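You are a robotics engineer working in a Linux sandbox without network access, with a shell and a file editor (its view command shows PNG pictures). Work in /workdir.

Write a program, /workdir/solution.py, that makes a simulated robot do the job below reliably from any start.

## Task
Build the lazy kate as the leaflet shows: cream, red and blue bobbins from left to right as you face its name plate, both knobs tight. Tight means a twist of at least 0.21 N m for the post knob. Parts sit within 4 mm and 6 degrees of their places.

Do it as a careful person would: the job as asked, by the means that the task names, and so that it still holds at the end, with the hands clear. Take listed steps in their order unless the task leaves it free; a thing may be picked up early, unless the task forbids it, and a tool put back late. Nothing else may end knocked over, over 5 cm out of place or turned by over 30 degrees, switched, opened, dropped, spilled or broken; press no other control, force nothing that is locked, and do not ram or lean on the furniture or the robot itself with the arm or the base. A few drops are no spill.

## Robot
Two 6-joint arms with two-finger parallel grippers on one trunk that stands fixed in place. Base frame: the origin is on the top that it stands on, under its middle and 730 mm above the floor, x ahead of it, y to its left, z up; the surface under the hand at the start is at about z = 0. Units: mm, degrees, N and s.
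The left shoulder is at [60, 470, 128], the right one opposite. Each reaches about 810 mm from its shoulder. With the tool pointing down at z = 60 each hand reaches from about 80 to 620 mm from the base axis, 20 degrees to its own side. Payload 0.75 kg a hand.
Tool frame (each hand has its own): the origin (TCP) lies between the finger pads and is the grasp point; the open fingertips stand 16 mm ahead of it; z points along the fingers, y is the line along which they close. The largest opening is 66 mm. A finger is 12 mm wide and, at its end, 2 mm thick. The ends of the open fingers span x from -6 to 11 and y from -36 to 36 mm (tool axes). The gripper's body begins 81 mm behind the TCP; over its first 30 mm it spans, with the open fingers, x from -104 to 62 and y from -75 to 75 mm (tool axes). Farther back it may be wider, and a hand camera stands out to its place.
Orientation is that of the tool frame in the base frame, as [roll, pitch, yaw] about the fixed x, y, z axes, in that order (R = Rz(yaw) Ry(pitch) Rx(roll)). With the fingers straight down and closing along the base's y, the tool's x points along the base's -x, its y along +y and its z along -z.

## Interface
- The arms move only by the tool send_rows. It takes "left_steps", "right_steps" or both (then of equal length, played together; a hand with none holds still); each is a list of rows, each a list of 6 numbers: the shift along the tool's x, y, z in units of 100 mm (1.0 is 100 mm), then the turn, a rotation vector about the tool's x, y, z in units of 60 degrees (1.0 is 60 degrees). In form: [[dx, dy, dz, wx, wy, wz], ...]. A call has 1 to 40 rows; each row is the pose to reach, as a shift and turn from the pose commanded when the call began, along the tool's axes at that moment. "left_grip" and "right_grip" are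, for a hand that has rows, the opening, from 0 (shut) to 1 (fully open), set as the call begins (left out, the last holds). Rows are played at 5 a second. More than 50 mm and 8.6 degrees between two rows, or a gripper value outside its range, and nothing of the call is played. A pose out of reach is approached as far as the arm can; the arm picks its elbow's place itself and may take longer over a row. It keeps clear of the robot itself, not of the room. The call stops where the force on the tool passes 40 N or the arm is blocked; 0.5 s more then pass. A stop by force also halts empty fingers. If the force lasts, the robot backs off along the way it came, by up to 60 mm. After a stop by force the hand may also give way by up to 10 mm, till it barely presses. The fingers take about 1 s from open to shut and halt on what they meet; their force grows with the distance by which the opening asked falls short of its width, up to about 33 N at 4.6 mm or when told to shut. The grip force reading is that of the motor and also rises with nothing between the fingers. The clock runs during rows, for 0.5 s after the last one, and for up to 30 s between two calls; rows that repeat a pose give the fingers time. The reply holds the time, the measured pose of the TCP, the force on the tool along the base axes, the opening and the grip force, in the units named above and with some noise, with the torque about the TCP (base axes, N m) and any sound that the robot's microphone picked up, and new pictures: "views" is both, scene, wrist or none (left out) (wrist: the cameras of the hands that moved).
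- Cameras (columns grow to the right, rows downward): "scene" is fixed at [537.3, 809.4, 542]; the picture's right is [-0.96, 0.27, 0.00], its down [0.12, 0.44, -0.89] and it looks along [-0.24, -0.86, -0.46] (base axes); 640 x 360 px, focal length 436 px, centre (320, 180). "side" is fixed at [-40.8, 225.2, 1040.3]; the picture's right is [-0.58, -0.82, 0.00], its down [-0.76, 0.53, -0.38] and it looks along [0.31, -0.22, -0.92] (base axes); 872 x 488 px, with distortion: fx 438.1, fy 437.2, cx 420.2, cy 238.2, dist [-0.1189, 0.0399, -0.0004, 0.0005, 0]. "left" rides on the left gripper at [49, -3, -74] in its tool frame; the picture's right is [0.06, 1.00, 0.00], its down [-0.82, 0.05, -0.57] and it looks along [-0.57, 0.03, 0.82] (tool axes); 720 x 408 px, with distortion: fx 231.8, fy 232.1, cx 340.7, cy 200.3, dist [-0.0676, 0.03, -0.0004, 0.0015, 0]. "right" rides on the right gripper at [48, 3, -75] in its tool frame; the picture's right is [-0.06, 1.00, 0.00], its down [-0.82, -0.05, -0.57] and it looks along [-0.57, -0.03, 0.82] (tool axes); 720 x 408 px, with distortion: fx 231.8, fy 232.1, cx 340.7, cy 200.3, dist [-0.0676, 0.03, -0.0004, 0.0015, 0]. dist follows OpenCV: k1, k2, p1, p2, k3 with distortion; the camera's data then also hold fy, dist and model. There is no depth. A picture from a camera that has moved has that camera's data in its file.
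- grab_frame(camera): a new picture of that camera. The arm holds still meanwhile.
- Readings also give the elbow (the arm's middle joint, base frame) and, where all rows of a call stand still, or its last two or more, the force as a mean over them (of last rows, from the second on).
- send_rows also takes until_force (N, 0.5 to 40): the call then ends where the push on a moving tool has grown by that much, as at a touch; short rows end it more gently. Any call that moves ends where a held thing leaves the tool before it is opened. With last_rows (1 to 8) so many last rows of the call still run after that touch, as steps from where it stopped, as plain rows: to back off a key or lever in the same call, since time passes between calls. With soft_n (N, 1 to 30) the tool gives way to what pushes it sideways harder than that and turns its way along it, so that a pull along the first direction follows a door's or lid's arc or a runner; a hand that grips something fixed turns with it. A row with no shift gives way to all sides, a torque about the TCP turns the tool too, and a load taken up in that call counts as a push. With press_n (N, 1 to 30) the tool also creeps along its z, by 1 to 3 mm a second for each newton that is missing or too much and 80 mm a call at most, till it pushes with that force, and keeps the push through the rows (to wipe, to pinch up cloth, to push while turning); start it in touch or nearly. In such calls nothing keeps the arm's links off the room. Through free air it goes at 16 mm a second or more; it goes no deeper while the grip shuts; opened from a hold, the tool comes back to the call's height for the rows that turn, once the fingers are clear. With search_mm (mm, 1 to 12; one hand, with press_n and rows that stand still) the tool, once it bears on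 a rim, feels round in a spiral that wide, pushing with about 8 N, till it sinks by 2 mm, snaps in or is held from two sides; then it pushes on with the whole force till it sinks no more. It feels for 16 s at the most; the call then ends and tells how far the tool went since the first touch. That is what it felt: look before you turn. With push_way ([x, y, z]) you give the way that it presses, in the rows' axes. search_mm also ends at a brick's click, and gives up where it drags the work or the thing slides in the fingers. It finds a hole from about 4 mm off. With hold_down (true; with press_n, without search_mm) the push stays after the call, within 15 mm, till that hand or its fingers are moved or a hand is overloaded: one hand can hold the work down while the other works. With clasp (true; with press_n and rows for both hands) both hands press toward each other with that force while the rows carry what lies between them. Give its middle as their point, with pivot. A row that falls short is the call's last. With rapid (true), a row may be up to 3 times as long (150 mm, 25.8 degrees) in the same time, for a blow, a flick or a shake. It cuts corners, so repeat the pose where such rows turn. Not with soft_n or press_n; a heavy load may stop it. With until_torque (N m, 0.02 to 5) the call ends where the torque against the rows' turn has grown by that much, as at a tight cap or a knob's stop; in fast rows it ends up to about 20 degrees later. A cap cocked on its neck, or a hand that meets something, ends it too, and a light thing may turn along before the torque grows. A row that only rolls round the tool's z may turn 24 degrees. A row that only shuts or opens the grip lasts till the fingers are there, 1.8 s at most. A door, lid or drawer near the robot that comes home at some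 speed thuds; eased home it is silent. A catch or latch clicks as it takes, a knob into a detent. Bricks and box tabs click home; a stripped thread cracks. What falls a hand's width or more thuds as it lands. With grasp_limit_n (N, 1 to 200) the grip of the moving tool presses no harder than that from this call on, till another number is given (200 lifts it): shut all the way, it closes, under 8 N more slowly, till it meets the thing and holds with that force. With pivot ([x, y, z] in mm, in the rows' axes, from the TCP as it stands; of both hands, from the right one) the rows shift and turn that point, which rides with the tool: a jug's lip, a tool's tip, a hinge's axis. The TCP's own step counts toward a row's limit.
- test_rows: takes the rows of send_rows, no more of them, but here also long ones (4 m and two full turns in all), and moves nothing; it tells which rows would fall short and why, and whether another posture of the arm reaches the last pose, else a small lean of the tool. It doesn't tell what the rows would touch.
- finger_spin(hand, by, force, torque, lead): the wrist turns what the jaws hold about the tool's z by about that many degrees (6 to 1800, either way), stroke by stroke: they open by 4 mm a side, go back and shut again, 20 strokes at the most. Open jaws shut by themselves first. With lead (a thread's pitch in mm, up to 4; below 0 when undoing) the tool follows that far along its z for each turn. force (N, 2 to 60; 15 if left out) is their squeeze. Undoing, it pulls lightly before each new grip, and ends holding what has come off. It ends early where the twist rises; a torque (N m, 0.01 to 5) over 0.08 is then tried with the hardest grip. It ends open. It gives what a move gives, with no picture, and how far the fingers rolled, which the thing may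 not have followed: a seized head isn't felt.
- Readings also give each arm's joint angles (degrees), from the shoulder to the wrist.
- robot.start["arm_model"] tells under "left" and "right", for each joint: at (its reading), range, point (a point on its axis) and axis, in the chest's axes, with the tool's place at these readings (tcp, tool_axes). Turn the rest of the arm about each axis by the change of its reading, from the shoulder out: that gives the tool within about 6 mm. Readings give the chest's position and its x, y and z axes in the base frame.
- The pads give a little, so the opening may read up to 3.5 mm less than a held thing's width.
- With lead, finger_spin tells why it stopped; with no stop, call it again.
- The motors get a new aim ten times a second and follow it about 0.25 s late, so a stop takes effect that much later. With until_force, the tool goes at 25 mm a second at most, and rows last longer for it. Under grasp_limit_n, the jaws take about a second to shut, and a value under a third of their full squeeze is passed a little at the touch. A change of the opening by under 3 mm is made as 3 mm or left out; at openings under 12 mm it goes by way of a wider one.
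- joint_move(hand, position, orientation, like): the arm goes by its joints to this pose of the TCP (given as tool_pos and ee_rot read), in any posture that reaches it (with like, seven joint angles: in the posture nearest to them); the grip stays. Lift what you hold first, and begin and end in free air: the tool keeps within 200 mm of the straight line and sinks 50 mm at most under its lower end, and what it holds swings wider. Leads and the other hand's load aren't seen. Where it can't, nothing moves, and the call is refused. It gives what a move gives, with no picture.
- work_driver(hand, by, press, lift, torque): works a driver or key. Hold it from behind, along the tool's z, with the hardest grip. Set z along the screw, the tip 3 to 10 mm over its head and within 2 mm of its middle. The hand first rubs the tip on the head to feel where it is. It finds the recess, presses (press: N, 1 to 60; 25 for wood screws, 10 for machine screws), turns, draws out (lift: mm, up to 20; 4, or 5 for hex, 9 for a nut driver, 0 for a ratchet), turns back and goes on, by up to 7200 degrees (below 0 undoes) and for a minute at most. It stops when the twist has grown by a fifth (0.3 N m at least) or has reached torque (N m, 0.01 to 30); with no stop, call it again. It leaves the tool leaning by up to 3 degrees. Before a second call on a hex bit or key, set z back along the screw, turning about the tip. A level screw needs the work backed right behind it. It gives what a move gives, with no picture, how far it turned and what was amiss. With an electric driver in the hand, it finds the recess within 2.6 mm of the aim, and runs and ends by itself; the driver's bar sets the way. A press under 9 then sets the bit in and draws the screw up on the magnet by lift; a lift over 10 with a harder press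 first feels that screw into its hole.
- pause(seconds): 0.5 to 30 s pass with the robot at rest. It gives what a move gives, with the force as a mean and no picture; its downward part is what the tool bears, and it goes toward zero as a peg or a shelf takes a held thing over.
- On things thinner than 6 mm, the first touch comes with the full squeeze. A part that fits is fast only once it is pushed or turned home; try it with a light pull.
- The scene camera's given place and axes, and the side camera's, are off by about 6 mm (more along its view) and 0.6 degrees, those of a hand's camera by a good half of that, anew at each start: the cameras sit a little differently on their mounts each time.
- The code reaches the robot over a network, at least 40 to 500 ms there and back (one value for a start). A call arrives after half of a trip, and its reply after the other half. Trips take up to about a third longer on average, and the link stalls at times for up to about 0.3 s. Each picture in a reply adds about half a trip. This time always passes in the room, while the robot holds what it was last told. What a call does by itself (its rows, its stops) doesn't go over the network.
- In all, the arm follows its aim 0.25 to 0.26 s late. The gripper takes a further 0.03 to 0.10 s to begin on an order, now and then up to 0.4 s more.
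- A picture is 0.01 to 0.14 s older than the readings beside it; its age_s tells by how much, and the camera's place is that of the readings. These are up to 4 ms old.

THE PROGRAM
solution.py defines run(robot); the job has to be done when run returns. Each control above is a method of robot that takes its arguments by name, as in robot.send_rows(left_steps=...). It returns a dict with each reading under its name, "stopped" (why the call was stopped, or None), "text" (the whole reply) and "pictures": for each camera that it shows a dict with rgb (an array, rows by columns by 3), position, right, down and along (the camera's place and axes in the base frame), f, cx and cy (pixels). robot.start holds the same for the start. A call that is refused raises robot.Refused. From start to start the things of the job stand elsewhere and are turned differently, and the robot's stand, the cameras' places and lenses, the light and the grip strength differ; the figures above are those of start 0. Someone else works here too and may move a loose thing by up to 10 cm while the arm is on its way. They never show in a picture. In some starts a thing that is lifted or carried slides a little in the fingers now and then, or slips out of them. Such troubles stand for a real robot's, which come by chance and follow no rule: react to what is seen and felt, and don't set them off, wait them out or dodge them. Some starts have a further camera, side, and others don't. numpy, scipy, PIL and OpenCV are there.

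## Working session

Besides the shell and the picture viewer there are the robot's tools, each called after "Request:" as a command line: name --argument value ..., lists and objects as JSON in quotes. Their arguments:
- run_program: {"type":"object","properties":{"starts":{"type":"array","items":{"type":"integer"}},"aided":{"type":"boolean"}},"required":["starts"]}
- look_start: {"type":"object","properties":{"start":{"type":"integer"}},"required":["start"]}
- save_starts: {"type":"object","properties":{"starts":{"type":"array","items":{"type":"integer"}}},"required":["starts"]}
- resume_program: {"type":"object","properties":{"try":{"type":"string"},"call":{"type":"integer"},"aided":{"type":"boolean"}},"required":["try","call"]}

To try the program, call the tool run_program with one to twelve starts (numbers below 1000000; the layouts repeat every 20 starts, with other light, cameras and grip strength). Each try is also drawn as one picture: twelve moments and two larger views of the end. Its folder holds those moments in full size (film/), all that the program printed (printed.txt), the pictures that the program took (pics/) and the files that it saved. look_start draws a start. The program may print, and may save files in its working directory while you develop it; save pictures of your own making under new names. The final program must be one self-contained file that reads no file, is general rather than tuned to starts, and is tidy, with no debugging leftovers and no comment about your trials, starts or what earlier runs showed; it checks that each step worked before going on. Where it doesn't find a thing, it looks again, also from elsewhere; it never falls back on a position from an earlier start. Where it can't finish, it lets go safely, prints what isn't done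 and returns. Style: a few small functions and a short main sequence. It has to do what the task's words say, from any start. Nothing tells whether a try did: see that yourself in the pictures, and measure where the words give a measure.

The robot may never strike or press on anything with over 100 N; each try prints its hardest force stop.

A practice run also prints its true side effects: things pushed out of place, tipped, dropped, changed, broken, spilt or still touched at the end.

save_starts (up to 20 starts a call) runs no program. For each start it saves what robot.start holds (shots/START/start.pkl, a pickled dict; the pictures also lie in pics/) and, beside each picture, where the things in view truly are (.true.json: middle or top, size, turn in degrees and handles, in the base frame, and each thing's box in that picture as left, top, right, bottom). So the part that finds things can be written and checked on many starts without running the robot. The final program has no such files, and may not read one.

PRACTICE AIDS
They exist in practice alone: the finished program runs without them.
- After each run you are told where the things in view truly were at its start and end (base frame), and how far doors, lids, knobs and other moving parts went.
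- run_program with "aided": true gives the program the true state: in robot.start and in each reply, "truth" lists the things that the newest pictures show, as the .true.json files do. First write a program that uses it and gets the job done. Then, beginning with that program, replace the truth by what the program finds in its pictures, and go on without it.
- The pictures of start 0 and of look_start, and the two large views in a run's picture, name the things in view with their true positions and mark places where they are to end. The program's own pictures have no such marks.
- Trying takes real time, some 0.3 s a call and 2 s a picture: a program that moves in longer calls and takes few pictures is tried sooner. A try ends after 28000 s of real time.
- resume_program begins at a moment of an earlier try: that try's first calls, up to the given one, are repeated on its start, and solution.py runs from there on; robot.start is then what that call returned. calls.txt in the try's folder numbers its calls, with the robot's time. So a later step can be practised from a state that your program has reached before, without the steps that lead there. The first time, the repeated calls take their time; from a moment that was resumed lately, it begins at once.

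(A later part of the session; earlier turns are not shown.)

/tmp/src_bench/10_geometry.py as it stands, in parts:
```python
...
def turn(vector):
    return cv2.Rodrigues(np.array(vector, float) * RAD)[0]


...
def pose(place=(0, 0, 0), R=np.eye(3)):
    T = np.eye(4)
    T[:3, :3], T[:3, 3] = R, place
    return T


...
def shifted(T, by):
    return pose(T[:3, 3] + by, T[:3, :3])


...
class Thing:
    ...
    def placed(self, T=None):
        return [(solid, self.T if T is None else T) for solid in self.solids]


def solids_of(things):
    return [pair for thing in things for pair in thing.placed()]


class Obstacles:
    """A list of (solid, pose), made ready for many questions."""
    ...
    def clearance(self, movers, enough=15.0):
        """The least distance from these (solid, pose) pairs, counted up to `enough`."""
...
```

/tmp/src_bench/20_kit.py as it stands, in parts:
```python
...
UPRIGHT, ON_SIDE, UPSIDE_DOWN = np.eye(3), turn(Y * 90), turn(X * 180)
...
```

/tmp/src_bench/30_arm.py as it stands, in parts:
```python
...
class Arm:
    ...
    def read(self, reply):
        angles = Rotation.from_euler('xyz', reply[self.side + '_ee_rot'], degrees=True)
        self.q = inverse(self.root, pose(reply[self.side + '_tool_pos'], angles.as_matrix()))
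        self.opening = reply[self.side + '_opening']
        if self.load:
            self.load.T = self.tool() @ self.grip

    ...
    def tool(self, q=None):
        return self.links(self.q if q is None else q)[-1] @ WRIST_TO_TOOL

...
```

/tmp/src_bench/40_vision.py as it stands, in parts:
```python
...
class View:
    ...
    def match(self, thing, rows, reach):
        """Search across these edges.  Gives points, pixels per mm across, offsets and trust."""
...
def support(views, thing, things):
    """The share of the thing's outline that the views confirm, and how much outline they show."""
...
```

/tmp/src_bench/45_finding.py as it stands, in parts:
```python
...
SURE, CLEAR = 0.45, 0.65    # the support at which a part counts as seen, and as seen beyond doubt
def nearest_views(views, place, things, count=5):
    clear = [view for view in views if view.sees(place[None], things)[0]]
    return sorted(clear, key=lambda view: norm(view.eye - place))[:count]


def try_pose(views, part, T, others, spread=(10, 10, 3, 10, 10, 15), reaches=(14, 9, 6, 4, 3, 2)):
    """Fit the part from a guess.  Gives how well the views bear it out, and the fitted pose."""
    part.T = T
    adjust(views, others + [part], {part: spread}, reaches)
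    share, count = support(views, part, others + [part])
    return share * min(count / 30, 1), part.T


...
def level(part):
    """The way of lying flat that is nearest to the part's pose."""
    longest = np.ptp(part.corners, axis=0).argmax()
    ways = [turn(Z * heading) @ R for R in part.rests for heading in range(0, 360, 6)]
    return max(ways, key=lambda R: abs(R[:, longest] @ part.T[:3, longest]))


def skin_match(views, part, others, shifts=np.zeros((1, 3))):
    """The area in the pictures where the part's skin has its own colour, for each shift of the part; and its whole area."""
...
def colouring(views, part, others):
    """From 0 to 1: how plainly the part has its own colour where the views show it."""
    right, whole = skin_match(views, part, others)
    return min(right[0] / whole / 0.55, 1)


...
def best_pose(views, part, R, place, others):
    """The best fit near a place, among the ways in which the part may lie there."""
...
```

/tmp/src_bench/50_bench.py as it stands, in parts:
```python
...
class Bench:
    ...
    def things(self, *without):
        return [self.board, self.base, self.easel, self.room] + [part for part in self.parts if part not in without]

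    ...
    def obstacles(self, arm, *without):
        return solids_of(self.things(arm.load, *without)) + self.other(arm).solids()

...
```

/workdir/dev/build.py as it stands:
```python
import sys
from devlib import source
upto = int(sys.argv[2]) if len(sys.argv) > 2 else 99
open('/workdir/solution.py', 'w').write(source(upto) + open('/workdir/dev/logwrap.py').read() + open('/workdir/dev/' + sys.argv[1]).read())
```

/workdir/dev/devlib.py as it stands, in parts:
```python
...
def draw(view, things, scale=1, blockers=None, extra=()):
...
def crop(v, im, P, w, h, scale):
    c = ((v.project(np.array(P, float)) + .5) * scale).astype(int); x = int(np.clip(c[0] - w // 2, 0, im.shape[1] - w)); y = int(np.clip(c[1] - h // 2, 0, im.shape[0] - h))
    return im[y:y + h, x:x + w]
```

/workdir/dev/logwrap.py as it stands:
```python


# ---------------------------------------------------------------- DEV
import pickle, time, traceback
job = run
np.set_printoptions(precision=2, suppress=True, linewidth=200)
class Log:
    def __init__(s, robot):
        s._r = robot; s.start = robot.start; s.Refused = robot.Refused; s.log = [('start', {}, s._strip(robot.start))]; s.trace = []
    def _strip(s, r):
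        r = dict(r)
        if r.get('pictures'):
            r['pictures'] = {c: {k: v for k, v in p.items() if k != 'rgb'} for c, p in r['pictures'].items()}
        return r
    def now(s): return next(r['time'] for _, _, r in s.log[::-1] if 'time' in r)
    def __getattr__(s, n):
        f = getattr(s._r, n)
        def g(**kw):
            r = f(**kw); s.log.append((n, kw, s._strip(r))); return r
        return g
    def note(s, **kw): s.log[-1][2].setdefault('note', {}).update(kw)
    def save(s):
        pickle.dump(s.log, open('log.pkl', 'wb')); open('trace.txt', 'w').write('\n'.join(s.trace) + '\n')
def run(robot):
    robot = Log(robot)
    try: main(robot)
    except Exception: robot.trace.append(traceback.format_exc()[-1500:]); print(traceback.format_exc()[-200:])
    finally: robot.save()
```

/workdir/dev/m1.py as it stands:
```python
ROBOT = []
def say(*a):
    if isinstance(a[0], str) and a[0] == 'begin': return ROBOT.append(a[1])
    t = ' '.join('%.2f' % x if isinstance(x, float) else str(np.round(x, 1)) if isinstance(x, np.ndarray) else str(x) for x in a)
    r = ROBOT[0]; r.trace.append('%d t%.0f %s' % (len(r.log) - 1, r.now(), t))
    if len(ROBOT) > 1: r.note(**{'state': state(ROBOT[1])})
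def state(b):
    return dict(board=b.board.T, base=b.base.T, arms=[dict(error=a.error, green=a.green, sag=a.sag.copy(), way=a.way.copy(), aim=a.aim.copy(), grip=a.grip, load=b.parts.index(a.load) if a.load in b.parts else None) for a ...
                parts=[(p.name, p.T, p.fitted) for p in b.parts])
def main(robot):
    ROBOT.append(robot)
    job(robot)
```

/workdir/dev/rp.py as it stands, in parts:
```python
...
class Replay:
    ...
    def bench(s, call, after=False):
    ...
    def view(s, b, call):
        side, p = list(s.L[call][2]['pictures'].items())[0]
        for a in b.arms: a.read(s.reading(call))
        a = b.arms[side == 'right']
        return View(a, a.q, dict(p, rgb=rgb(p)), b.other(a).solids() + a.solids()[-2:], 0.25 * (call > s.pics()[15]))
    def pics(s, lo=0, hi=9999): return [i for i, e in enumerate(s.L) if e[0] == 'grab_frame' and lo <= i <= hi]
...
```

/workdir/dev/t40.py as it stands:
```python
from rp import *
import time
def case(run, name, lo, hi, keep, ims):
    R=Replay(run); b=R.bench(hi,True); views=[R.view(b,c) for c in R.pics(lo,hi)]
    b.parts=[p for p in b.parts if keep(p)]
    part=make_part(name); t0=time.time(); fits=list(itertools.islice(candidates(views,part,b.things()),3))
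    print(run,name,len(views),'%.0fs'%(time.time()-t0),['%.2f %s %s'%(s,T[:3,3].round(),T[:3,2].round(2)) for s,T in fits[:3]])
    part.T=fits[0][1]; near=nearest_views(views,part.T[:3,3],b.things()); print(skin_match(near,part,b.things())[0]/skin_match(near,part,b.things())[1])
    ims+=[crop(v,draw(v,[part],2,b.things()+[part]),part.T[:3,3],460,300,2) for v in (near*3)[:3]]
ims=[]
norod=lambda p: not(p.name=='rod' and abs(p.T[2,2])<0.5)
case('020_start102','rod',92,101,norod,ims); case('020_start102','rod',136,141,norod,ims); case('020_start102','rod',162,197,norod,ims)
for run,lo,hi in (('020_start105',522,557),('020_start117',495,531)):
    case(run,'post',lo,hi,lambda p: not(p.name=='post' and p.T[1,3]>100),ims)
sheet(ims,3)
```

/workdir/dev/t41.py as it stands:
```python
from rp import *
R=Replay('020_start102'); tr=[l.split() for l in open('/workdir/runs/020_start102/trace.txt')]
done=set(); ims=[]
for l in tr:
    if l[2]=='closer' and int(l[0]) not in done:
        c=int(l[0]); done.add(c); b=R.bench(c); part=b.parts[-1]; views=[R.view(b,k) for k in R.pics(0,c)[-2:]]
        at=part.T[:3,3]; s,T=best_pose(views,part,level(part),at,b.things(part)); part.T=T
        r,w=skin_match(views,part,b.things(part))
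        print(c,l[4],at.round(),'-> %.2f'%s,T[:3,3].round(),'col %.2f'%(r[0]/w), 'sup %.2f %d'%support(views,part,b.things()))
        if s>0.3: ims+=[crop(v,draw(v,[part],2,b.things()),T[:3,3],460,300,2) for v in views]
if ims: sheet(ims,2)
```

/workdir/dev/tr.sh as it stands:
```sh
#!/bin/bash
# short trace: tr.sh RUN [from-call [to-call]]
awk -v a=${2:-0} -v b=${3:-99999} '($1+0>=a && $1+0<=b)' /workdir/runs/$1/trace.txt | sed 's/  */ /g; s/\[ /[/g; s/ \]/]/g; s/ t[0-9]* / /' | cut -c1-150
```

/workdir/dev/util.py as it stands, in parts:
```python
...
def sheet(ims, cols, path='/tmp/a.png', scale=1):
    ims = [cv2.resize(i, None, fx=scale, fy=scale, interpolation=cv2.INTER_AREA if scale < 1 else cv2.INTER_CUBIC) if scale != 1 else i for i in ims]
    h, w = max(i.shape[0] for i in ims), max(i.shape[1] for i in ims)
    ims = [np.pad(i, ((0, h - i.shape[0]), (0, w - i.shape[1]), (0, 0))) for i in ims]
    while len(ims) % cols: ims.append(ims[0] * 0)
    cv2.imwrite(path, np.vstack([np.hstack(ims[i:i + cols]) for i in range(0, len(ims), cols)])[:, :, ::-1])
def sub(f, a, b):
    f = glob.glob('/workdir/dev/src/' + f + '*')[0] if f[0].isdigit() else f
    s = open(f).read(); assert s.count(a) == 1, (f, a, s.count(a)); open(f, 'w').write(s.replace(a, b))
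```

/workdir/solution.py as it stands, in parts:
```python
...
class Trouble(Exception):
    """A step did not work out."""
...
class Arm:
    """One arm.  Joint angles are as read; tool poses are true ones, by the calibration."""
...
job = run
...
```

View /tmp/a.png

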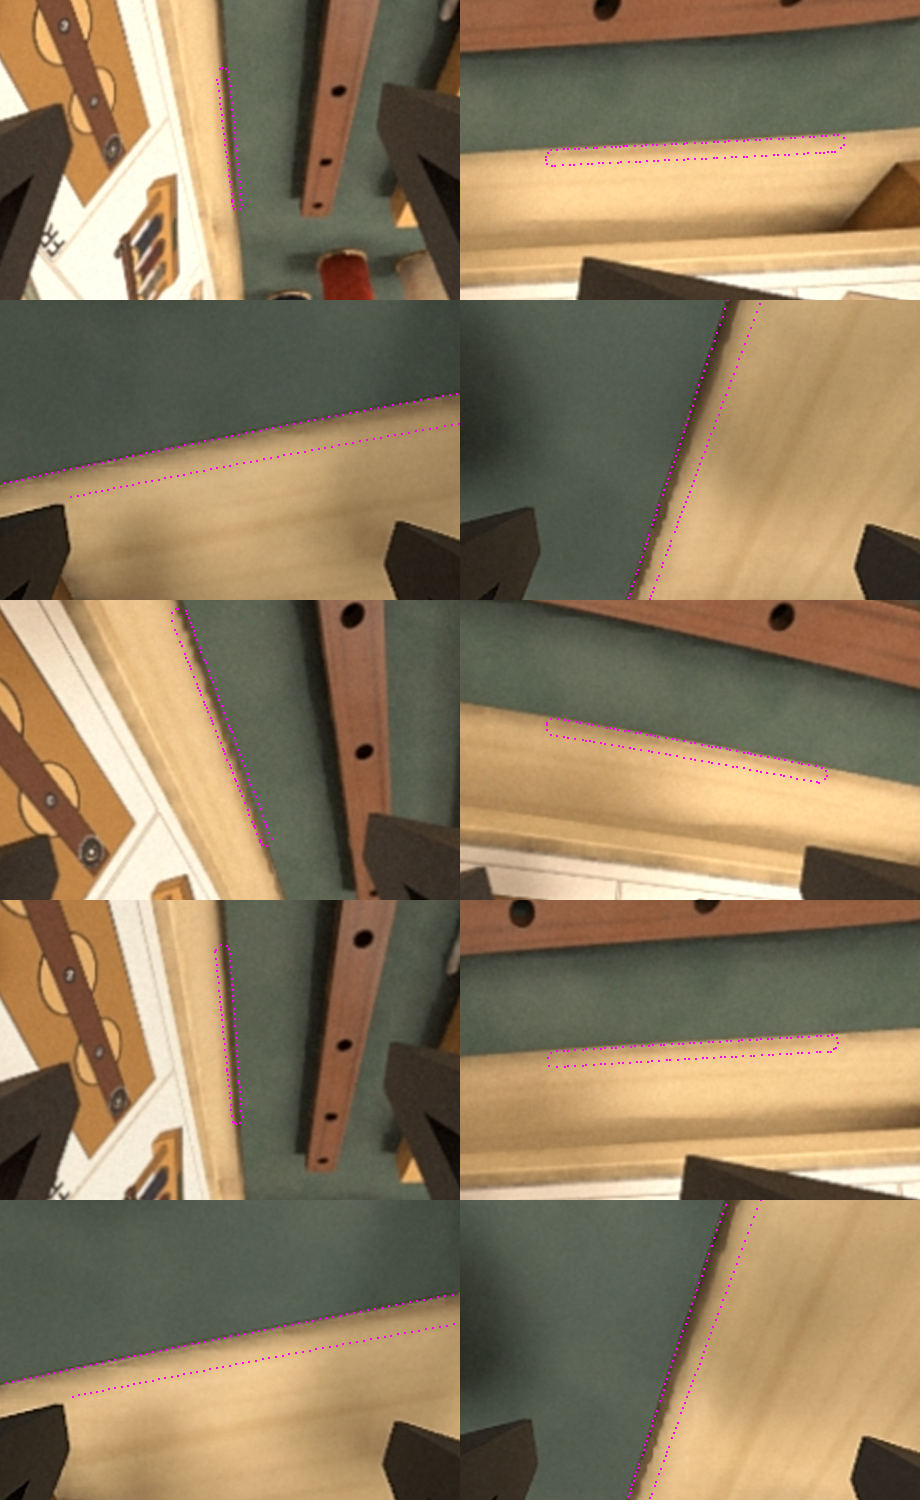

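```bash
cd /workdir/dev; export OMP_NUM_THREADS=1; cat > t46.py <<'EOF'
from rp import *
import os
rows=[]
for d in sorted(glob.glob('/workdir/runs/'+sys.argv[1]+'*')):
    run=os.path.basename(d); lines=[l.split() for l in open(d+'/trace.txt').read().split('\n')]; R=Replay(run); plan=None
    for i,w in enumerate(lines):
        if len(w)>2 and w[2]=='PLAN': plan=np.array(re.findall(r'-?\d+\.\d*',' '.join(w).split('[')[1].split(']')[0]),float)
        if len(w)>2 and w[2]=='confirm':
            c=int(w[0]); share=float(next(x for x in w[3:] if re.match(r'\d\.\d\d',x)))
            bad='TROUBLE' in lines[i+1] and 'where' in lines[i+1]; nog=any('TROUBLE' in l and 'hand' in l for l in lines[i+1:i+3])
            if share>0.66 and not nog: continue
            b=R.bench(c); v=R.view(b,R.pics(0,c)[-1]); part=min((p for p in b.parts if p.name.split()[0]==w[3]),key=lambda p:norm(p.T[:3,3]-plan))
            r,a=skin_match([v],part,b.things(part))
            rows.append(('BAD' if bad else 'NOGRIP' if nog else 'ok',share,'%s %d %s col %.2f'%(run[9:],c,w[3],r[0]/a)))
for r in sorted(rows): print(*r, end=' | ')
EOF
python3 t46.py 020 > /tmp/o1 & python3 t46.py 016 > /tmp/o2; wait; cat /tmp/o1; echo; echo; cat /tmp/o2; echo; grep -h -B1 "left tool\|left the tool" /workdir/runs/0{12,16,20}*/trace.txt | cut -c1-140 | tail -30
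```

```text
BAD 0.01 100 420 knob col 0.00 | BAD 0.01 114 490 knob col 0.00 | BAD 0.01 117 329 blue col 0.04 | BAD 0.27 102 338 rod col 0.69 | BAD 0.49 118 453 knob col 0.85 | NOGRIP 0.64 102 389 rod col 0.57 | NOGRIP 0.69 102 299 rod col 0.54 | NOGRIP 0.91 108 242 whorl col 0.91 | ok 0.55 118 596 knob col 0.75 | ok 0.55 118 634 knob col 0.71 | ok 0.56 103 472 knob col 0.84 | ok 0.58 105 76 rod col 0.90 | ok 0.59 114 500 knob col 0.82 | ok 0.59 118 614 knob col 0.72 | ok 0.63 118 481 knob col 0.86 | ok 0.65 104 603 knob col 0.88 | ok 0.65 114 96 rod col 0.92 | ok 0.65 117 64 rail col 0.93 | ok 0.65 118 317 blue col 0.92 | ok 0.65 118 577 knob col 0.89 | 

BAD 0.41 64 409 rail col 0.90 | NOGRIP 0.53 64 608 knob col 0.92 | NOGRIP 0.71 87 491 knob col 0.90 | NOGRIP 0.75 64 580 knob col 0.81 | ok 0.56 81 580 knob col 0.90 | ok 0.56 93 578 knob col 0.91 | ok 0.58 89 526 knob col 0.90 | ok 0.6 51 432 knob col 0.86 | ok 0.61 51 337 post col 0.57 | ok 0.61 81 472 knob col 0.90 | ok 0.62 77 670 knob col 0.83 | ok 0.62 81 345 blue col 0.91 | ok 0.62 86 57 rail col 0.77 | ok 0.62 89 320 blue col 0.93 | ok 0.63 43 83 rod col 0.90 | ok 0.63 58 648 knob col 0.78 | ok 0.63 93 472 knob col 0.87 | ok 0.64 43 300 blue col 0.91 | ok 0.64 77 273 cream col 0.69 | ok 0.64 89 91 rod col 0.92 | ok 0.65 87 342 blue col 0.93 | ok 0.66 43 47 rod col 0.92 | ok 0.66 51 79 rod col 0.90 | ok 0.66 81 312 red col 0.91 | 
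--
676 t1279 twist -128.39 3.01
677 t1281 TROUBLE the right arm was stopped: stopped in row 3 (right hand): the held thing left the tool; the commanded pose is now the meas
--
666 t1261 twist 130.16 18.20
667 t1263 TROUBLE the right arm was stopped: stopped in row 4 (right hand): the held thing left the tool; the commanded pose is now the meas
--
780 t1416 TROUBLE the knob does not go into its place
782 t1419 TROUBLE the right arm was stopped: stopped in row 6 (right hand): the held thing left the tool; the commanded pose is now the meas
--
44 t106 grip [ 2.2  1.  -1.3 -0.2 -0.  -0.2] 26.90
46 t112 TROUBLE the right arm was stopped: stopped in row 7 (right hand): the held thing left the tool; the commanded pose is now the measur
--
652 t1266 twist -120.13 24.88
653 t1268 TROUBLE the right arm was stopped: stopped in row 4 (right hand): the held thing left the tool; the commanded pose is now the meas
--
488 t942 grip [ 0.1 -0.2  0.   0.1 -0.1  0. ] 26.90
490 t946 TROUBLE the left arm was stopped: stopped in row 6 (left hand): the held thing left the tool; the commanded pose is now the measure
--
422 t861 grip [-0.4  2.3 -6.2  0.5  0.6 -0.1] 25.50
423 t864 TROUBLE the left arm was stopped: stopped in row 11 (left hand): the held thing left the tool; the commanded pose is now the measur
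--
531 t1124 grip [ 1.1 -0.1  1.1 -0.1 -0.3  0.2] 26.00
534 t1130 TROUBLE the left arm was stopped: stopped in row 5 (left hand): the held thing left the tool; the commanded pose is now the measur
--
88 t182 grip [-0.2 -0.5 -0.3] [-0.2 -0.5 -0.3] 6.70
91 t189 TROUBLE the right arm was stopped: stopped in row 6 (right hand): the held thing left the tool; the commanded pose is now the measur
--
471 t1031 grip [-0.2 -1.4 -0.8] [-0.2 -1.4 -0.8] 26.10
472 t1034 TROUBLE the left arm was stopped: stopped in row 9 (left hand): the held thing left the tool; the commanded pose is now the measur
```

```bash
cd /workdir/dev; export OMP_NUM_THREADS=1; cat > ed8.py <<'EOF'
from util import sub
sub('45', """    \"\"\"From 0 to 1: how plainly the part has its own colour where the views show it.\"\"\"
    right, whole = skin_match(views, part, others)
    return min(right[0] / whole / 0.55, 1)
""", """    \"\"\"From 0 to 1: how plainly the part has its own colour.  A streak of shade looks like steel, but runs on past a rod's ends.\"\"\"
    (right, *beyond), whole = skin_match(views, part, others, np.outer((0, 160, -160), part.T[:3, 2]))
    return np.clip((right - min(beyond) * (part.name == 'rod')) / whole / 0.55, 0, 1)
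""")
sub('45', """    air = Obstacles(solids_of(others)).clearance(part.placed(), 25)
    flatness = np.abs(T[2, :3]).max() ** 8
    return share * colouring(views, part, others) / (1 + (air / 7) ** 2) * (1 + 0.05 * flatness), skin_match(views, part, others)[0][0], T
""", """    obstacles = Obstacles(solids_of(others))
    air = max(abs(obstacles.clearance(part.placed(shifted(T, -Z * fall)), 25) + fall) for fall in (0, 4))
    likelihood = (1 + 0.05 * np.abs(T[2, :3]).max() ** 8) / (1 + (air / 7) ** 2)
    return share * colouring(views, part, others) * likelihood, skin_match(views, part, others)[0][0], T
""")
sub('70', "    least, part.seen_twice = 0.3 if part.seen_twice else 0.5, False", "    least, part.seen_twice = 0.3 if part.seen_twice else SURE, False")
sub('70', """    for drop, swing in itertools.product((0, 10), (0, 12, -12, 25, -25)):
        guess = pose(pad - Z * drop, turn(tool[:3, 1] * swing)) @ shifted(held, -pad)
        share, T = try_pose(views, part, guess, others, spread, (14, 10, 7, 5, 3, 2))
        fits.append((share - 0.05 * bool(fits), T))
        if fits[0][0] > 0.6:
            break
""", """    guesses = [pose(pad - Z * drop, turn(tool[:3, 1] * swing)) @ shifted(held, -pad) for drop in (0, 10) for swing in (0, 12, -12, 25, -25)]
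    for guess in guesses + [held @ pose(Z * 6, UPSIDE_DOWN)] * (part.name == 'knob'):
        share, T = try_pose(views, part, guess, others, spread, (14, 10, 7, 5, 3, 2))
        fits.append((share - 0.05 * bool(fits), T))
        if fits[0][0] > CLEAR:
            break
""")
EOF
python3 ed8.py; python3 t41.py | awk '$(NF-9)>0.15 || 1' | cut -c1-90 > /tmp/o1 & python3 t40.py; wait; cat /tmp/o1
```

```text
020_start102 rod 3 13s ['0.53 [371. -83.  12.] [0.05 1.   0.02]', '0.44 [373.  72.  12.] [ 0.01  1.   -0.  ]', '0.22 [560.  72.   4.] [-0.01  1.    0.02]']
[0.82]
020_start102 rod 3 12s ['0.26 [563.  96.  19.] [-0.26  0.94  0.23]', '0.21 [554.  31.  20.] [ 0.02  0.98 -0.19]', '0.13 [572.  18.   4.] [ 0.19  0.98 -0.01]']
[0.85]
020_start102 rod 16 16s ['0.54 [373. -94.  13.] [0.04 1.   0.02]', '0.34 [179. 434.  28.] [0.02 0.98 0.21]', '0.20 [373.  82.  13.] [ 0.06  1.   -0.06]']
[0.79]
020_start105 post 15 18s ['0.55 [307. 287.  32.] [-0.01  0.97 -0.24]', '0.38 [518. 223.  14.] [ 0.01 -1.   -0.01]', '0.35 [265. 122.  66.] [ 0.02 -0.99 -0.15]']
[0.88]
020_start117 post 15 18s ['0.65 [326. 240.  32.] [ 0.27  0.93 -0.24]', '0.38 [ 626. -217.   11.] [ 1.   -0.01  0.  ]', '0.37 [260. -57.  66.] [ 0.01 -0.98 -0.22]']
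[0.87]
43 bobbin [230. 397.  18.] -> 0.00 [230. 397.  18.] col 0.83 sup 0.49 30
147 0.28 [ 503. -140.   13.] -> 0.00 [ 503. -140.   13.] col 0.00 sup 0.00 0
152 0.57 [180. 313.   5.] -> 0.00 [180. 313.  13.] col 0.26 sup 0.07 226
161 0.00 [179. 113.  13.] -> 0.06 [177. 120.  19.] col 0.33 sup 0.47 99
217 0.60 [ 502. -193.    2.] -> 0.00 [ 502. -193.   13.] col 0.65 sup 0.10 245
238 0.58 [501. -59.   4.] -> 0.00 [501. -59.  13.] col 0.64 sup 0.08 276
245 0.00 [505.  92.  13.] -> 0.08 [507.  43.  18.] col 0.49 sup 0.28 143
251 0.74 [504. -10.   1.] -> 0.20 [502. -39.  28.] col 0.71 sup 0.15 256
271 0.60 [502. -62.   3.] -> 0.00 [502. -62.  13.] col 0.70 sup 0.07 278
284 0.54 [502.  76.   6.] -> 0.00 [502.  76.  13.] col 0.61 sup 0.03 283
297 0.51 [510. 315.  13.] -> 0.18 [509. 311.  14.] col 0.78 sup 0.36 280
322 0.00 [504.  41.  13.] -> 0.13 [505.   1.  13.] col 0.58 sup 0.43 197
328 0.55 [503. 126.   5.] -> 0.00 [503. 126.  13.] col 0.68 sup 0.07 295
360 0.57 [501. -58.   4.] -> 0.00 [501. -58.  13.] col 0.70 sup 0.08 274
367 0.00 [505.  69.  13.] -> 0.10 [507.  20.  18.] col 0.57 sup 0.26 144
373 0.52 [502.  87.   5.] -> 0.00 [502.  87.  13.] col 0.65 sup 0.04 278
386 0.50 [510. 325.  13.] -> 0.15 [509. 318.  13.] col 0.70 sup 0.36 277
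420 0.45 [504. 392.   5.] -> 0.00 [504. 392.  13.] col 0.35 sup 0.21 253
```

```bash
cd /workdir/dev; export OMP_NUM_THREADS=1; cat > m2.py <<'EOF'
exec_m1 = True
EOF
python3 - <<'EOF'
m=open('/workdir/dev/m1.py').read()
m=m[:m.index('def main')]+'''
DROP = dict(rod=0.34, whorl=0.25, bobbin=0.3, post=0.4, rail=0.5, knob=0.35)
def main(robot):
    """Practice only: lets go of some parts in mid-carry to exercise the recovery."""
    ROBOT.append(robot)
    rng = np.random.default_rng(int(abs(robot.start['left_tool_pos'][0] * 10 + robot.start['right_tool_pos'][1] * 1000)))
    send, done, plan = Arm.send, set(), {}
    def dropping(arm, aims, opening=None, **options):
        part = arm.load
        if part and id(part) not in done and not part.fitted:
            if id(part) not in plan:
                plan[id(part)] = rng.integers(0, 4) if rng.random() < DROP[part.name.split()[-1]] else -1
            if plan[id(part)] == 0 and len(aims) > 5:
                done.add(id(part))
                send(arm, aims[:rng.integers(4, len(aims))], opening)
                at = part.T[:3, 3]
                robot.send_rows(**{arm.side + '_steps': [[0] * 6] * 6, arm.side + '_grip': min(1, (part.width + 10) / 66)})
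                arm.read(robot.send_rows(**{arm.side + '_steps': [[0] * 6] * 6, arm.side + '_grip': 0}))
                say('INJECT', part.name, at, arm.opening)
                raise Trouble('injected drop')
            if len(aims) > 5: plan[id(part)] -= 1
        return send(arm, aims, opening, **options)
    Arm.send = dropping
    job(robot)
'''
open('/workdir/dev/m2.py','w').write(m)
EOF
python3 build.py m2.py; python3 -c "import ast;ast.parse(open('/workdir/solution.py').read())"
```

```text
(no output)
```

Request:
run_program --starts '[120,122,125,128,129,131,135,139]'

```text
start 120: the program ran to its end; ended at 484 s after 187 calls; force stops 0; side effects: none; picture: runs/022_start120/film.png
truly, at the start (base frame, mm): steel rod middle [395.0, -205.0, 86.0], turned -90.0 degrees; brake whorl middle [162.0, 99.0, 11.0], turned -91.0 degrees; cream yarn bobbin middle [290.0, 315.0, 55.0], turned -90.0 degrees; steel rod middle [395.0, -265.0, 86.0], turned -90.0 degrees; brake whorl middle [248.0, -277.0, 14.0], turned 130.0 degrees; red yarn bobbin middle [349.0, 236.0, 55.0], turned -9.0 degrees; steel rod middle [395.0, -325.0, 86.0], turned -90.0 degrees; brake whorl middle [328.0, -267.0, 14.0], turned 55.0 degrees; blue yarn bobbin middle [449.0, 351.0, 55.0], turned 61.0 degrees; post middle [225.0, 250.0, 91.0], turned -90.0 degrees; post middle [225.0, -210.0, 91.0], turned -90.0 degrees; top rail middle [455.0, -220.0, 16.0], turned -94.0 degrees; post knob middle [222.0, 297.0, 18.0], turned -78.0 degrees; post knob middle [310.0, -174.0, 18.0], turned -113.0 degrees; lazy kate base middle [305.0, 20.0, 26.0], turned -90.0 degrees; lazy kate kit board middle [335.0, 20.0, 19.0], turned -90.0 degrees
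truly, at the end (base frame, mm): steel rod middle [395.0, -205.0, 86.0], turned -90.0 degrees; brake whorl middle [162.0, 99.0, 11.0], turned -91.0 degrees; cream yarn bobbin middle [290.0, 315.0, 55.0], turned -90.0 degrees; steel rod middle [395.0, -265.0, 86.0], turned -90.0 degrees; brake whorl middle [248.0, -277.0, 14.0], turned 130.0 degrees; red yarn bobbin middle [349.0, 236.0, 55.0], turned -9.0 degrees; steel rod middle [430.0, -121.0, 17.0], turned -17.0 degrees; brake whorl middle [328.0, -267.0, 14.0], turned 55.0 degrees; blue yarn bobbin middle [449.0, 351.0, 55.0], turned 61.0 degrees; post middle [225.0, 250.0, 91.0], turned -90.0 degrees; post middle [225.0, -210.0, 91.0], turned -90.0 degrees; top rail middle [455.0, -220.0, 16.0], turned -94.0 degrees; post knob middle [222.0, 297.0, 18.0], turned -78.0 degrees; post knob middle [310.0, -174.0, 18.0], turned -113.0 degrees
Stopped: a rod is nowhere to be seen. Not fitted: rod, rod, rod, whorl, whorl, whorl, cream bobbin, red bobbin, blue bobbin, post, post, rail, knob, knob.

start 122: the program ran to its end; ended at 685 s after 246 calls; force stops 0; side effects: none; picture: runs/022_start122/film.png
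truly, at the start (base frame, mm): steel rod middle [395.0, -205.0, 86.0], turned -90.0 degrees; brake whorl middle [440.0, -261.0, 14.0], turned 174.0 degrees; cream yarn bobbin middle [290.0, 315.0, 55.0], turned -90.0 degrees; steel rod middle [395.0, -265.0, 86.0], turned -90.0 degrees; brake whorl middle [422.0, -389.0, 14.0], turned 65.0 degrees; red yarn bobbin middle [385.0, 298.0, 55.0], turned 46.0 degrees; steel rod middle [395.0, -325.0, 86.0], turned -90.0 degrees; brake whorl middle [263.0, -372.0, 14.0], turned 65.0 degrees; blue yarn bobbin middle [440.0, 405.0, 55.0], turned 83.0 degrees; post middle [225.0, 250.0, 91.0], turned -90.0 degrees; post middle [225.0, -210.0, 91.0], turned -90.0 degrees; top rail middle [430.0, 20.0, 22.0], turned -90.0 degrees; post knob middle [223.0, 398.0, 18.0], turned -114.0 degrees; post knob middle [332.0, -332.0, 18.0], turned 165.0 degrees; lazy kate base middle [305.0, 20.0, 26.0], turned -90.0 degrees; lazy kate kit board middle [335.0, 20.0, 19.0], turned -90.0 degrees
truly, at the end (base frame, mm): steel rod middle [395.0, -205.0, 86.0], turned -90.0 degrees; brake whorl middle [440.0, -261.0, 14.0], turned 174.0 degrees; cream yarn bobbin middle [290.0, 315.0, 55.0], turned -90.0 degrees; steel rod middle [312.0, -240.0, 39.0], turned -103.0 degrees; brake whorl middle [422.0, -389.0, 14.0], turned 65.0 degrees; red yarn bobbin middle [385.0, 298.0, 55.0], turned 46.0 degrees; steel rod middle [305.0, 92.0, 93.0], turned -36.0 degrees; brake whorl middle [263.0, -372.0, 14.0], turned 65.0 degrees; blue yarn bobbin middle [440.0, 405.0, 55.0], turned 83.0 degrees; post middle [225.0, 250.0, 91.0], turned -90.0 degrees; post middle [225.0, -210.0, 91.0], turned -90.0 degrees; top rail middle [430.0, 20.0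, 22.0], turned -90.0 degrees; post knob middle [223.0, 398.0, 18.0], turned -114.0 degrees; post knob middle [332.0, -332.0, 18.0], turned 165.0 degrees
Stopped: a rod is nowhere to be seen. Not fitted: rod, rod, whorl, whorl, whorl, cream bobbin, red bobbin, blue bobbin, post, post, rail, knob, knob.

start 125: the program ran to its end; ended at 576 s after 269 calls; force stops 0; side effects: none; picture: runs/022_start125/film.png
truly, at the start (base frame, mm): steel rod middle [395.0, -155.0, 86.0], turned -90.0 degrees; brake whorl middle [180.0, -224.0, 14.0], turned 110.0 degrees; cream yarn bobbin middle [290.0, 365.0, 55.0], turned -90.0 degrees; steel rod middle [395.0, -215.0, 86.0], turned -90.0 degrees; brake whorl middle [191.0, -49.0, 14.0], turned -45.0 degrees; red yarn bobbin middle [366.0, 278.0, 55.0], turned -116.0 degrees; steel rod middle [395.0, -275.0, 86.0], turned -90.0 degrees; brake whorl middle [103.0, -129.0, 5.0], turned 144.0 degrees; blue yarn bobbin middle [391.0, 383.0, 55.0], turned 61.0 degrees; post middle [225.0, 300.0, 91.0], turned -90.0 degrees; post middle [225.0, -160.0, 91.0], turned -90.0 degrees; top rail middle [430.0, 70.0, 22.0], turned -90.0 degrees; post knob middle [262.0, 424.0, 18.0], turned 0.0 degrees; post knob middle [299.0, -236.0, 18.0], turned -19.0 degrees; lazy kate base middle [305.0, 70.0, 26.0], turned -90.0 degrees; lazy kate kit board middle [335.0, 70.0, 19.0], turned -90.0 degrees
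truly, at the end (base frame, mm): steel rod middle [202.0, -18.0, 29.0], turned -94.0 degrees; brake whorl middle [180.0, -224.0, 14.0], turned 110.0 degrees; cream yarn bobbin middle [290.0, 365.0, 55.0], turned -90.0 degrees; steel rod middle [305.0, 70.0, 93.0], turned -85.0 degrees; brake whorl middle [191.0, -49.0, 14.0], turned -45.0 degrees; red yarn bobbin middle [366.0, 278.0, 55.0], turned -116.0 degrees; steel rod middle [305.0, 142.0, 93.0], turned -49.0 degrees; brake whorl middle [103.0, -129.0, 5.0], turned 144.0 degrees; blue yarn bobbin middle [391.0, 383.0, 55.0], turned 61.0 degrees; post middle [225.0, 300.0, 91.0], turned -90.0 degrees; post middle [225.0, -160.0, 91.0], turned -90.0 degrees; top rail middle [430.0, 70.0, 22.0], turned -90.0 degrees; post knob middle [262.0, 424.0, 18.0], turned 0.0 degrees; post knob middle [299.0, -236.0, 18.0], turned -19.0 degrees; lazy kate base middle [305.0, 70.0, 26.0], turned -90.0 degrees
Stopped: a rod is nowhere to be seen. Not fitted: rod, whorl, whorl, whorl, cream bobbin, red bobbin, blue bobbin, post, post, rail, knob, knob.

start 128: the simulator could not run this start; take another

start 129: the program ran to its end; ended at 301 s after 134 calls; force stops 0; side effects: none; picture: runs/022_start129/film.png
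truly, at the start (base frame, mm): steel rod middle [395.0, -205.0, 86.0], turned -90.0 degrees; brake whorl middle [450.0, -375.0, 14.0], turned 66.0 degrees; cream yarn bobbin middle [318.0, 265.0, 55.0], turned 68.0 degrees; steel rod middle [395.0, -265.0, 86.0], turned -90.0 degrees; brake whorl middle [370.0, -423.0, 13.0], turned 15.0 degrees; red yarn bobbin middle [450.0, 223.0, 55.0], turned 131.0 degrees; steel rod middle [395.0, -325.0, 86.0], turned -90.0 degrees; brake whorl middle [450.0, -313.0, 14.0], turned -95.0 degrees; blue yarn bobbin middle [383.0, 422.0, 55.0], turned 76.0 degrees; post middle [225.0, 250.0, 91.0], turned -90.0 degrees; post middle [225.0, -210.0, 91.0], turned -90.0 degrees; top rail middle [464.0, -9.0, 19.0], turned -99.0 degrees; post knob middle [261.0, 355.0, 18.0], turned -27.0 degrees; post knob middle [221.0, -62.0, 18.0], turned -3.0 degrees; lazy kate base middle [305.0, 20.0, 26.0], turned -90.0 degrees; lazy kate kit board middle [335.0, 20.0, 19.0], turned -90.0 degrees
truly, at the end (base frame, mm): steel rod middle [395.0, -205.0, 86.0], turned -90.0 degrees; brake whorl middle [450.0, -375.0, 14.0], turned 66.0 degrees; cream yarn bobbin middle [318.0, 265.0, 55.0], turned 68.0 degrees; steel rod middle [395.0, -265.0, 86.0], turned -90.0 degrees; brake whorl middle [370.0, -423.0, 13.0], turned 15.0 degrees; red yarn bobbin middle [450.0, 223.0, 55.0], turned 131.0 degrees; steel rod middle [395.0, -325.0, 86.0], turned -90.0 degrees; brake whorl middle [450.0, -313.0, 14.0], turned -95.0 degrees; blue yarn bobbin middle [383.0, 422.0, 55.0], turned 76.0 degrees; post middle [225.0, 250.0, 91.0], turned -90.0 degrees; post middle [225.0, -210.0, 91.0], turned -90.0 degrees; top rail middle [464.0, -9.0, 19.0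], turned -99.0 degrees; post knob middle [261.0, 355.0, 18.0], turned -27.0 degrees; post knob middle [221.0, -62.0, 18.0], turned -3.0 degrees
Stopped: a cream bobbin is nowhere to be seen. Not fitted: rod, rod, rod, whorl, whorl, whorl, cream bobbin, red bobbin, blue bobbin, post, post, rail, knob, knob.

start 131: the program ran to its end; ended at 687 s after 292 calls; force stops 0; side effects: none; picture: runs/022_start131/film.png
truly, at the start (base frame, mm): steel rod middle [395.0, -155.0, 86.0], turned -90.0 degrees; brake whorl middle [430.0, -194.0, 14.0], turned 95.0 degrees; cream yarn bobbin middle [310.0, 327.0, 55.0], turned -15.0 degrees; steel rod middle [395.0, -215.0, 86.0], turned -90.0 degrees; brake whorl middle [326.0, -378.0, 11.0], turned 2.0 degrees; red yarn bobbin middle [397.0, 299.0, 55.0], turned 61.0 degrees; steel rod middle [395.0, -275.0, 86.0], turned -90.0 degrees; brake whorl middle [175.0, -178.0, 14.0], turned -25.0 degrees; blue yarn bobbin middle [373.0, 472.0, 55.0], turned -91.0 degrees; post middle [225.0, 300.0, 91.0], turned -90.0 degrees; post middle [225.0, -160.0, 91.0], turned -90.0 degrees; top rail middle [438.0, 99.0, 22.0], turned -89.0 degrees; post knob middle [282.0, 490.0, 18.0], turned 114.0 degrees; post knob middle [263.0, -294.0, 18.0], turned 64.0 degrees; lazy kate base middle [305.0, 70.0, 26.0], turned -90.0 degrees; lazy kate kit board middle [335.0, 70.0, 19.0], turned -90.0 degrees
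truly, at the end (base frame, mm): steel rod middle [395.0, -155.0, 86.0], turned -90.0 degrees; brake whorl middle [430.0, -194.0, 14.0], turned 95.0 degrees; cream yarn bobbin middle [310.0, 327.0, 55.0], turned -15.0 degrees; steel rod middle [393.0, -217.0, 86.0], turned -105.0 degrees; brake whorl middle [326.0, -378.0, 11.0], turned 2.0 degrees; red yarn bobbin middle [397.0, 299.0, 55.0], turned 61.0 degrees; steel rod middle [133.0, 33.0, 9.0], turned 149.0 degrees; brake whorl middle [175.0, -178.0, 14.0], turned -25.0 degrees; blue yarn bobbin middle [373.0, 472.0, 55.0], turned -91.0 degrees; post middle [225.0, 300.0, 91.0], turned -90.0 degrees; post middle [225.0, -160.0, 91.0], turned -90.0 degrees; top rail middle [438.0, 99.0, 22.0], turned -89.0 degrees; post knob middle [282.0, 490.0, 18.0], turned 114.0 degrees; post knob middle [263.0, -294.0, 18.0], turned 64.0 degrees; lazy kate base middle [305.0, 70.0, 26.0], turned -90.0 degrees
Stopped: a rod is nowhere to be seen. Not fitted: rod, rod, rod, whorl, whorl, whorl, cream bobbin, red bobbin, blue bobbin, post, post, rail, knob, knob.

start 135: the simulator could not run this start; take another

start 139: the simulator could not run this start; take another
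```

```bash
cd /workdir/dev; ls /workdir/runs | grep 022; for s in 120 122 125 131 129; do echo == $s; ./tr.sh 022_start$s | grep -v "found \(post\|whorl\|rail\|knob\)\|measure\|sink\|watch\|grip\|confirm" | cut -c1-90; done
```

```text
022_start120
022_start122
022_start125
022_start128
022_start129
022_start131
022_start135
022_start139
== 120
36 found rod 0.76 [400.3 -204.9 85.6] 1.00
36 found rod 0.75 [399.4 -264.4 85.8] 1.00
36 found rod 0.77 [400.1 -324.4 85.9] 1.00
36 found red bobbin 0.75 [351.8 237. 55.6] 1.00
36 found cream bobbin 0.74 [292.1 315.4 54.6] 1.00
42 closer blue bobbin 0.69 [451.4 352.6 55.1] 1.00
42 found blue bobbin 0.56 [451.4 352.6 55.1] 1.00
47 closer knob 0.77 [224.9 297.4 17.7] 1.00
50 plate [143.6 67.4 133.8] [-21.3 -34.8] [45.4 -48.9] 57 68
50 PLAN rail pick_up right 0.90 [459.6 -219.2 15.8] [308.4 20.6 159.5]
50 PLAN rod pick_up right 0.08 [400.1 -324.4 85.9] [308.2 92.6 93.]
77 closer rod 0.28 [433. -122. 22.6] -0.04
83 closer rod 0.14 [641.7 -213.1 19.7] 0.22
88 closer rod 0.14 [373.2 90. 12.2] 0.00
96 closer rod 0.05 [358.9 172.5 75.9] -0.47
174 closer rod 0.22 [174.5 450. 42.6] 0.45
182 closer rod 0.43 [434.2 -118.1 15.3] 0.02
187 closer rod 0.12 [372.8 67.3 13.1] 0.00
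187 LOST a rod is nowhere to be seen
== 122
36 found rod 0.74 [398.3 -207. 85.7] 1.00
36 found rod 0.75 [397.8 -267.1 85.5] 1.00
36 found rod 0.76 [397.3 -327. 85.8] 1.00
36 found red bobbin 0.74 [391.9 296.9 55.] 1.00
36 found cream bobbin 0.75 [296.8 314.2 55.] 1.00
43 closer blue bobbin 0.01 [447.4 403.4 55.3] 1.00
48 closer blue bobbin 0.65 [447.4 403.5 55.3] 1.00
48 found blue bobbin 0.58 [447.4 403.5 55.3] 1.00
51 plate [148.8 71.7 137.9] [-27.3 -36.2] [46. -51.1] 57 68
51 PLAN rail pick_up right 0.58 [434.6 18.3 21.9] [309.7 19.2 159.5]
51 PLAN rod pick_up right 0.12 [397.3 -327. 85.8] [310.3 91.2 93.]
89 seated 0.81 [0.1 0. -0.8 0.1 -0.1 0.] []
92 PLAN rod pick_up right 0.14 [397.8 -267.1 85.5] [309.5 18.9 93.]
102 INJECT rod [400.5 -263.5 222.1] 0.00
102 TROUBLE injected drop
117 closer rod 0.44 [325.6 -243.4 41.] -0.04
122 closer rod 0.09 [373. 24.1 12.8] -0.01
131 closer rod 0.12 [373.8 33.5 13.1] 0.04
137 closer rod 0.07 [629.8 -234.5 34.3] -0.38
178 closer rod 0.02 [451.1 -44.9 27.8] 0.06
183 closer rod 0.12 [176.8 453.3 33.9] 0.40
191 closer rod 0.08 [373.9 38.2 12.4] -0.04
232 closer rod 0.12 [178.7 436.9 26.2] 0.17
240 closer rod 0.12 [374. 39.4 12.5] -0.04
246 closer rod 0.08 [372.9 30.7 12.7] 0.02
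246 LOST a rod is nowhere to be seen
== 125
36 found rod 0.74 [398.3 -157.5 85.8] 1.00
36 found rod 0.77 [398.2 -217.6 85.7] 1.00
36 found rod 0.72 [398.1 -277.8 85.6] 1.00
36 found red bobbin 0.75 [369.1 275.9 54.9] 1.00
36 found cream bobbin 0.74 [292.5 362.4 54.7] 1.00
36 found blue bobbin 0.70 [394.3 381.1 55.1] 1.00
41 plate [144.9 118.2 133.] [-30. -31.6] [45.8 -48.5] 57 63
41 PLAN rail pick_up left 0.49 [432.8 67.9 21.9] [307.8 67.8 159.5]
41 PLAN rod pick_up right 0.16 [398.1 -277.8 85.6] [307.8 139.8 93.]
64 seated 0.82 [0.4 0.1 -1.3 0. -0.1 -0.1] []
70 PLAN rod pick_up right 0.07 [398.2 -217.6 85.7] [308.2 67.4 93.]
78 INJECT rod [398.9 -218.9 128.5] 0.00
78 TROUBLE injected drop
88 found rod 0.69 [395.8 -217.8 85.9] 1.00
88 PLAN rod pick_up right 0.20 [395.8 -217.8 85.9] [308.2 67.4 93.]
120 seated 0.83 [-0. 0.2 -1.1 -0. -0. -0.1] []
124 PLAN rod pick_up right 0.03 [398.3 -157.5 85.8] [308.3 -4.7 93.]
141 INJECT rod [308.9 -4.7 125.8] 6.70
141 TROUBLE injected drop
165 closer rod 0.04 [543.4 171.5 19.4] 0.18
171 closer rod 0.36 [207.1 -19.9 27.1] -0.32
177 closer rod 0.05 [182.2 -13.6 12.6] -0.02
177 closer rod 0.00 [556.8 164.2 4.] 0.00
218 closer rod 0.06 [557.9 147.2 3.8] 0.01
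224 closer rod 0.16 [625.4 -173.5 19.3] -0.24
228 closer rod 0.04 [555. 17.2 3.8] -0.00
269 closer rod 0.14 [497.8 138.1 21.4] -0.30
269 LOST a rod is nowhere to be seen
== 131
36 found rod 0.75 [398.8 -154.5 85.9] 1.00
36 found rod 0.78 [398. -214.5 85.9] 1.00
36 found rod 0.72 [399.4 -275. 85.6] 1.00
36 found red bobbin 0.72 [398.8 299.9 55.3] 1.00
36 found cream bobbin 0.72 [311.1 327.6 54.8] 1.00
36 found blue bobbin 0.73 [373.3 473. 55.5] 1.00
44 closer knob 0.69 [282.3 490.5 17.7] 1.00
47 plate [148.8 115. 131.8] [-22.7 -31.7] [45.6 -47.8] 57 57
47 PLAN rail pick_up left 0.54 [440.2 100. 22.] [307.5 70.3 159.5]
47 PLAN rod pick_up right 0.10 [399.4 -275. 85.6] [307.1 142.3 93.]
90 INJECT rod [306.9 141.6 110.5] 6.30
90 TROUBLE injected drop
102 PLAN rod pick_up right 0.07 [398. -214.5 85.9] [306.8 142.2 93.]
113 INJECT rod [397.5 -217. 269.8] 0.00
113 TROUBLE injected drop
128 closer rod 0.17 [370.4 81.5 13.9] 0.02
134 closer rod 0.15 [370.3 44.2 12.2] -0.03
140 closer rod 0.13 [612.7 -170.1 4.1] 0.01
146 closer rod 0.17 [632.2 -177.2 4.2] -0.03
182 found rod 0.76 [397.4 -216.2 85.7] 1.00
182 PLAN rod pick_up right 0.09 [207.6 69.6 86.] [306.8 142.2 93.]
184 TROUBLE the rod is not where it was
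199 closer rod 0.39 [139.7 35.2 18.] 0.08
199 closer rod 0.00 [559.2 167. 4.] 0.00
199 closer rod 0.00 [553.4 143.8 4.] 0.00
203 closer rod 0.07 [554.3 6.9 4.7] -0.01
245 closer rod 0.28 [134.9 31.6 19.5] 0.21
287 closer rod 0.35 [146.4 51.6 20.7] -0.10
292 closer rod 0.03 [370.3 107.1 12.2] 0.06
292 LOST a rod is nowhere to be seen
== 129
36 found rod 0.70 [397.6 -207.3 85.7] 1.00
36 found rod 0.72 [397.3 -266.8 85.9] 1.00
36 found rod 0.75 [397. -326.5 85.7] 1.00
36 found red bobbin 0.69 [453.6 221.4 55.4] 1.00
42 closer cream bobbin 0.00 [320.5 263.7 55.7] 1.00
47 closer cream bobbin 0.00 [296.2 241.4 54.7] 1.00
88 closer cream bobbin 0.00 [320.6 263.5 55.8] 1.00
129 closer cream bobbin 0.01 [297. 240.6 54.7] 1.00
134 closer cream bobbin 0.00 [320.7 263.7 55.8] 1.00
134 LOST a cream bobbin is nowhere to be seen
```

```bash
cd /workdir/dev; export OMP_NUM_THREADS=1; cat > t47.py <<'EOF'
from rp import *
ims=[]
for run,c in [a.split(':') for a in sys.argv[1:]]:
    R=Replay(run); c=int(c); b=R.bench(c)
    notes=[l for l in open('/workdir/runs/%s/trace.txt'%run) if l.startswith('%d '%c)]
    part=b.parts[-1]; views=[R.view(b,k) for k in R.pics(0,c)[-2:]]
    for v in views: v.lenience=part.lenience
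    others=b.things(part); at=part.T[:3,3]; L=level(part)
    s,T=best_pose(views,part,L,at,others); part.T=T
    r,w=skin_match(views,part,others); ob=Obstacles(solids_of(others))
    print(run,c,part.name,at.round(),'-> %.2f'%s,T[:3,3].round(),T[:3,2].round(2),'col %.2f %.2f'%(r[0]/w,colouring(views,part,others)), 'sup %.2f %d'%support(views,part,b.things()),'air',[round(ob.clearance(part.placed(shifted(T,-Z*f)),25)+f,1) for f in (0,4)], len(nearest_views(views,at,others)))
    ims+=[crop(v,draw(v,[part],2,b.things()),T[:3,3],560,380,2) for v in views]
sheet(ims,2)
EOF
python3 t47.py 022_start129:42 022_start129:47 022_start122:43
```

```text
022_start129 42 cream bobbin [320. 264.  56.] -> 0.00 [297. 239.  55.] [0.03 0.04 1.  ] col 0.03 0.06 sup 0.05 306 air [np.float64(-1.0), np.float64(-1.0)] 2
022_start129 47 cream bobbin [296. 241.  55.] -> 0.00 [298. 242.  55.] [-0.01 -0.01  1.  ] col 0.07 0.13 sup 0.04 304 air [np.float64(-0.3), np.float64(-0.1)] 2
022_start122 43 blue bobbin [447. 403.  55.] -> 0.01 [447. 403.  55.] [-0.  0.  1.] col 0.00 0.01 sup 0.76 337 air [np.float64(0.1), np.float64(0.6)] 2
```

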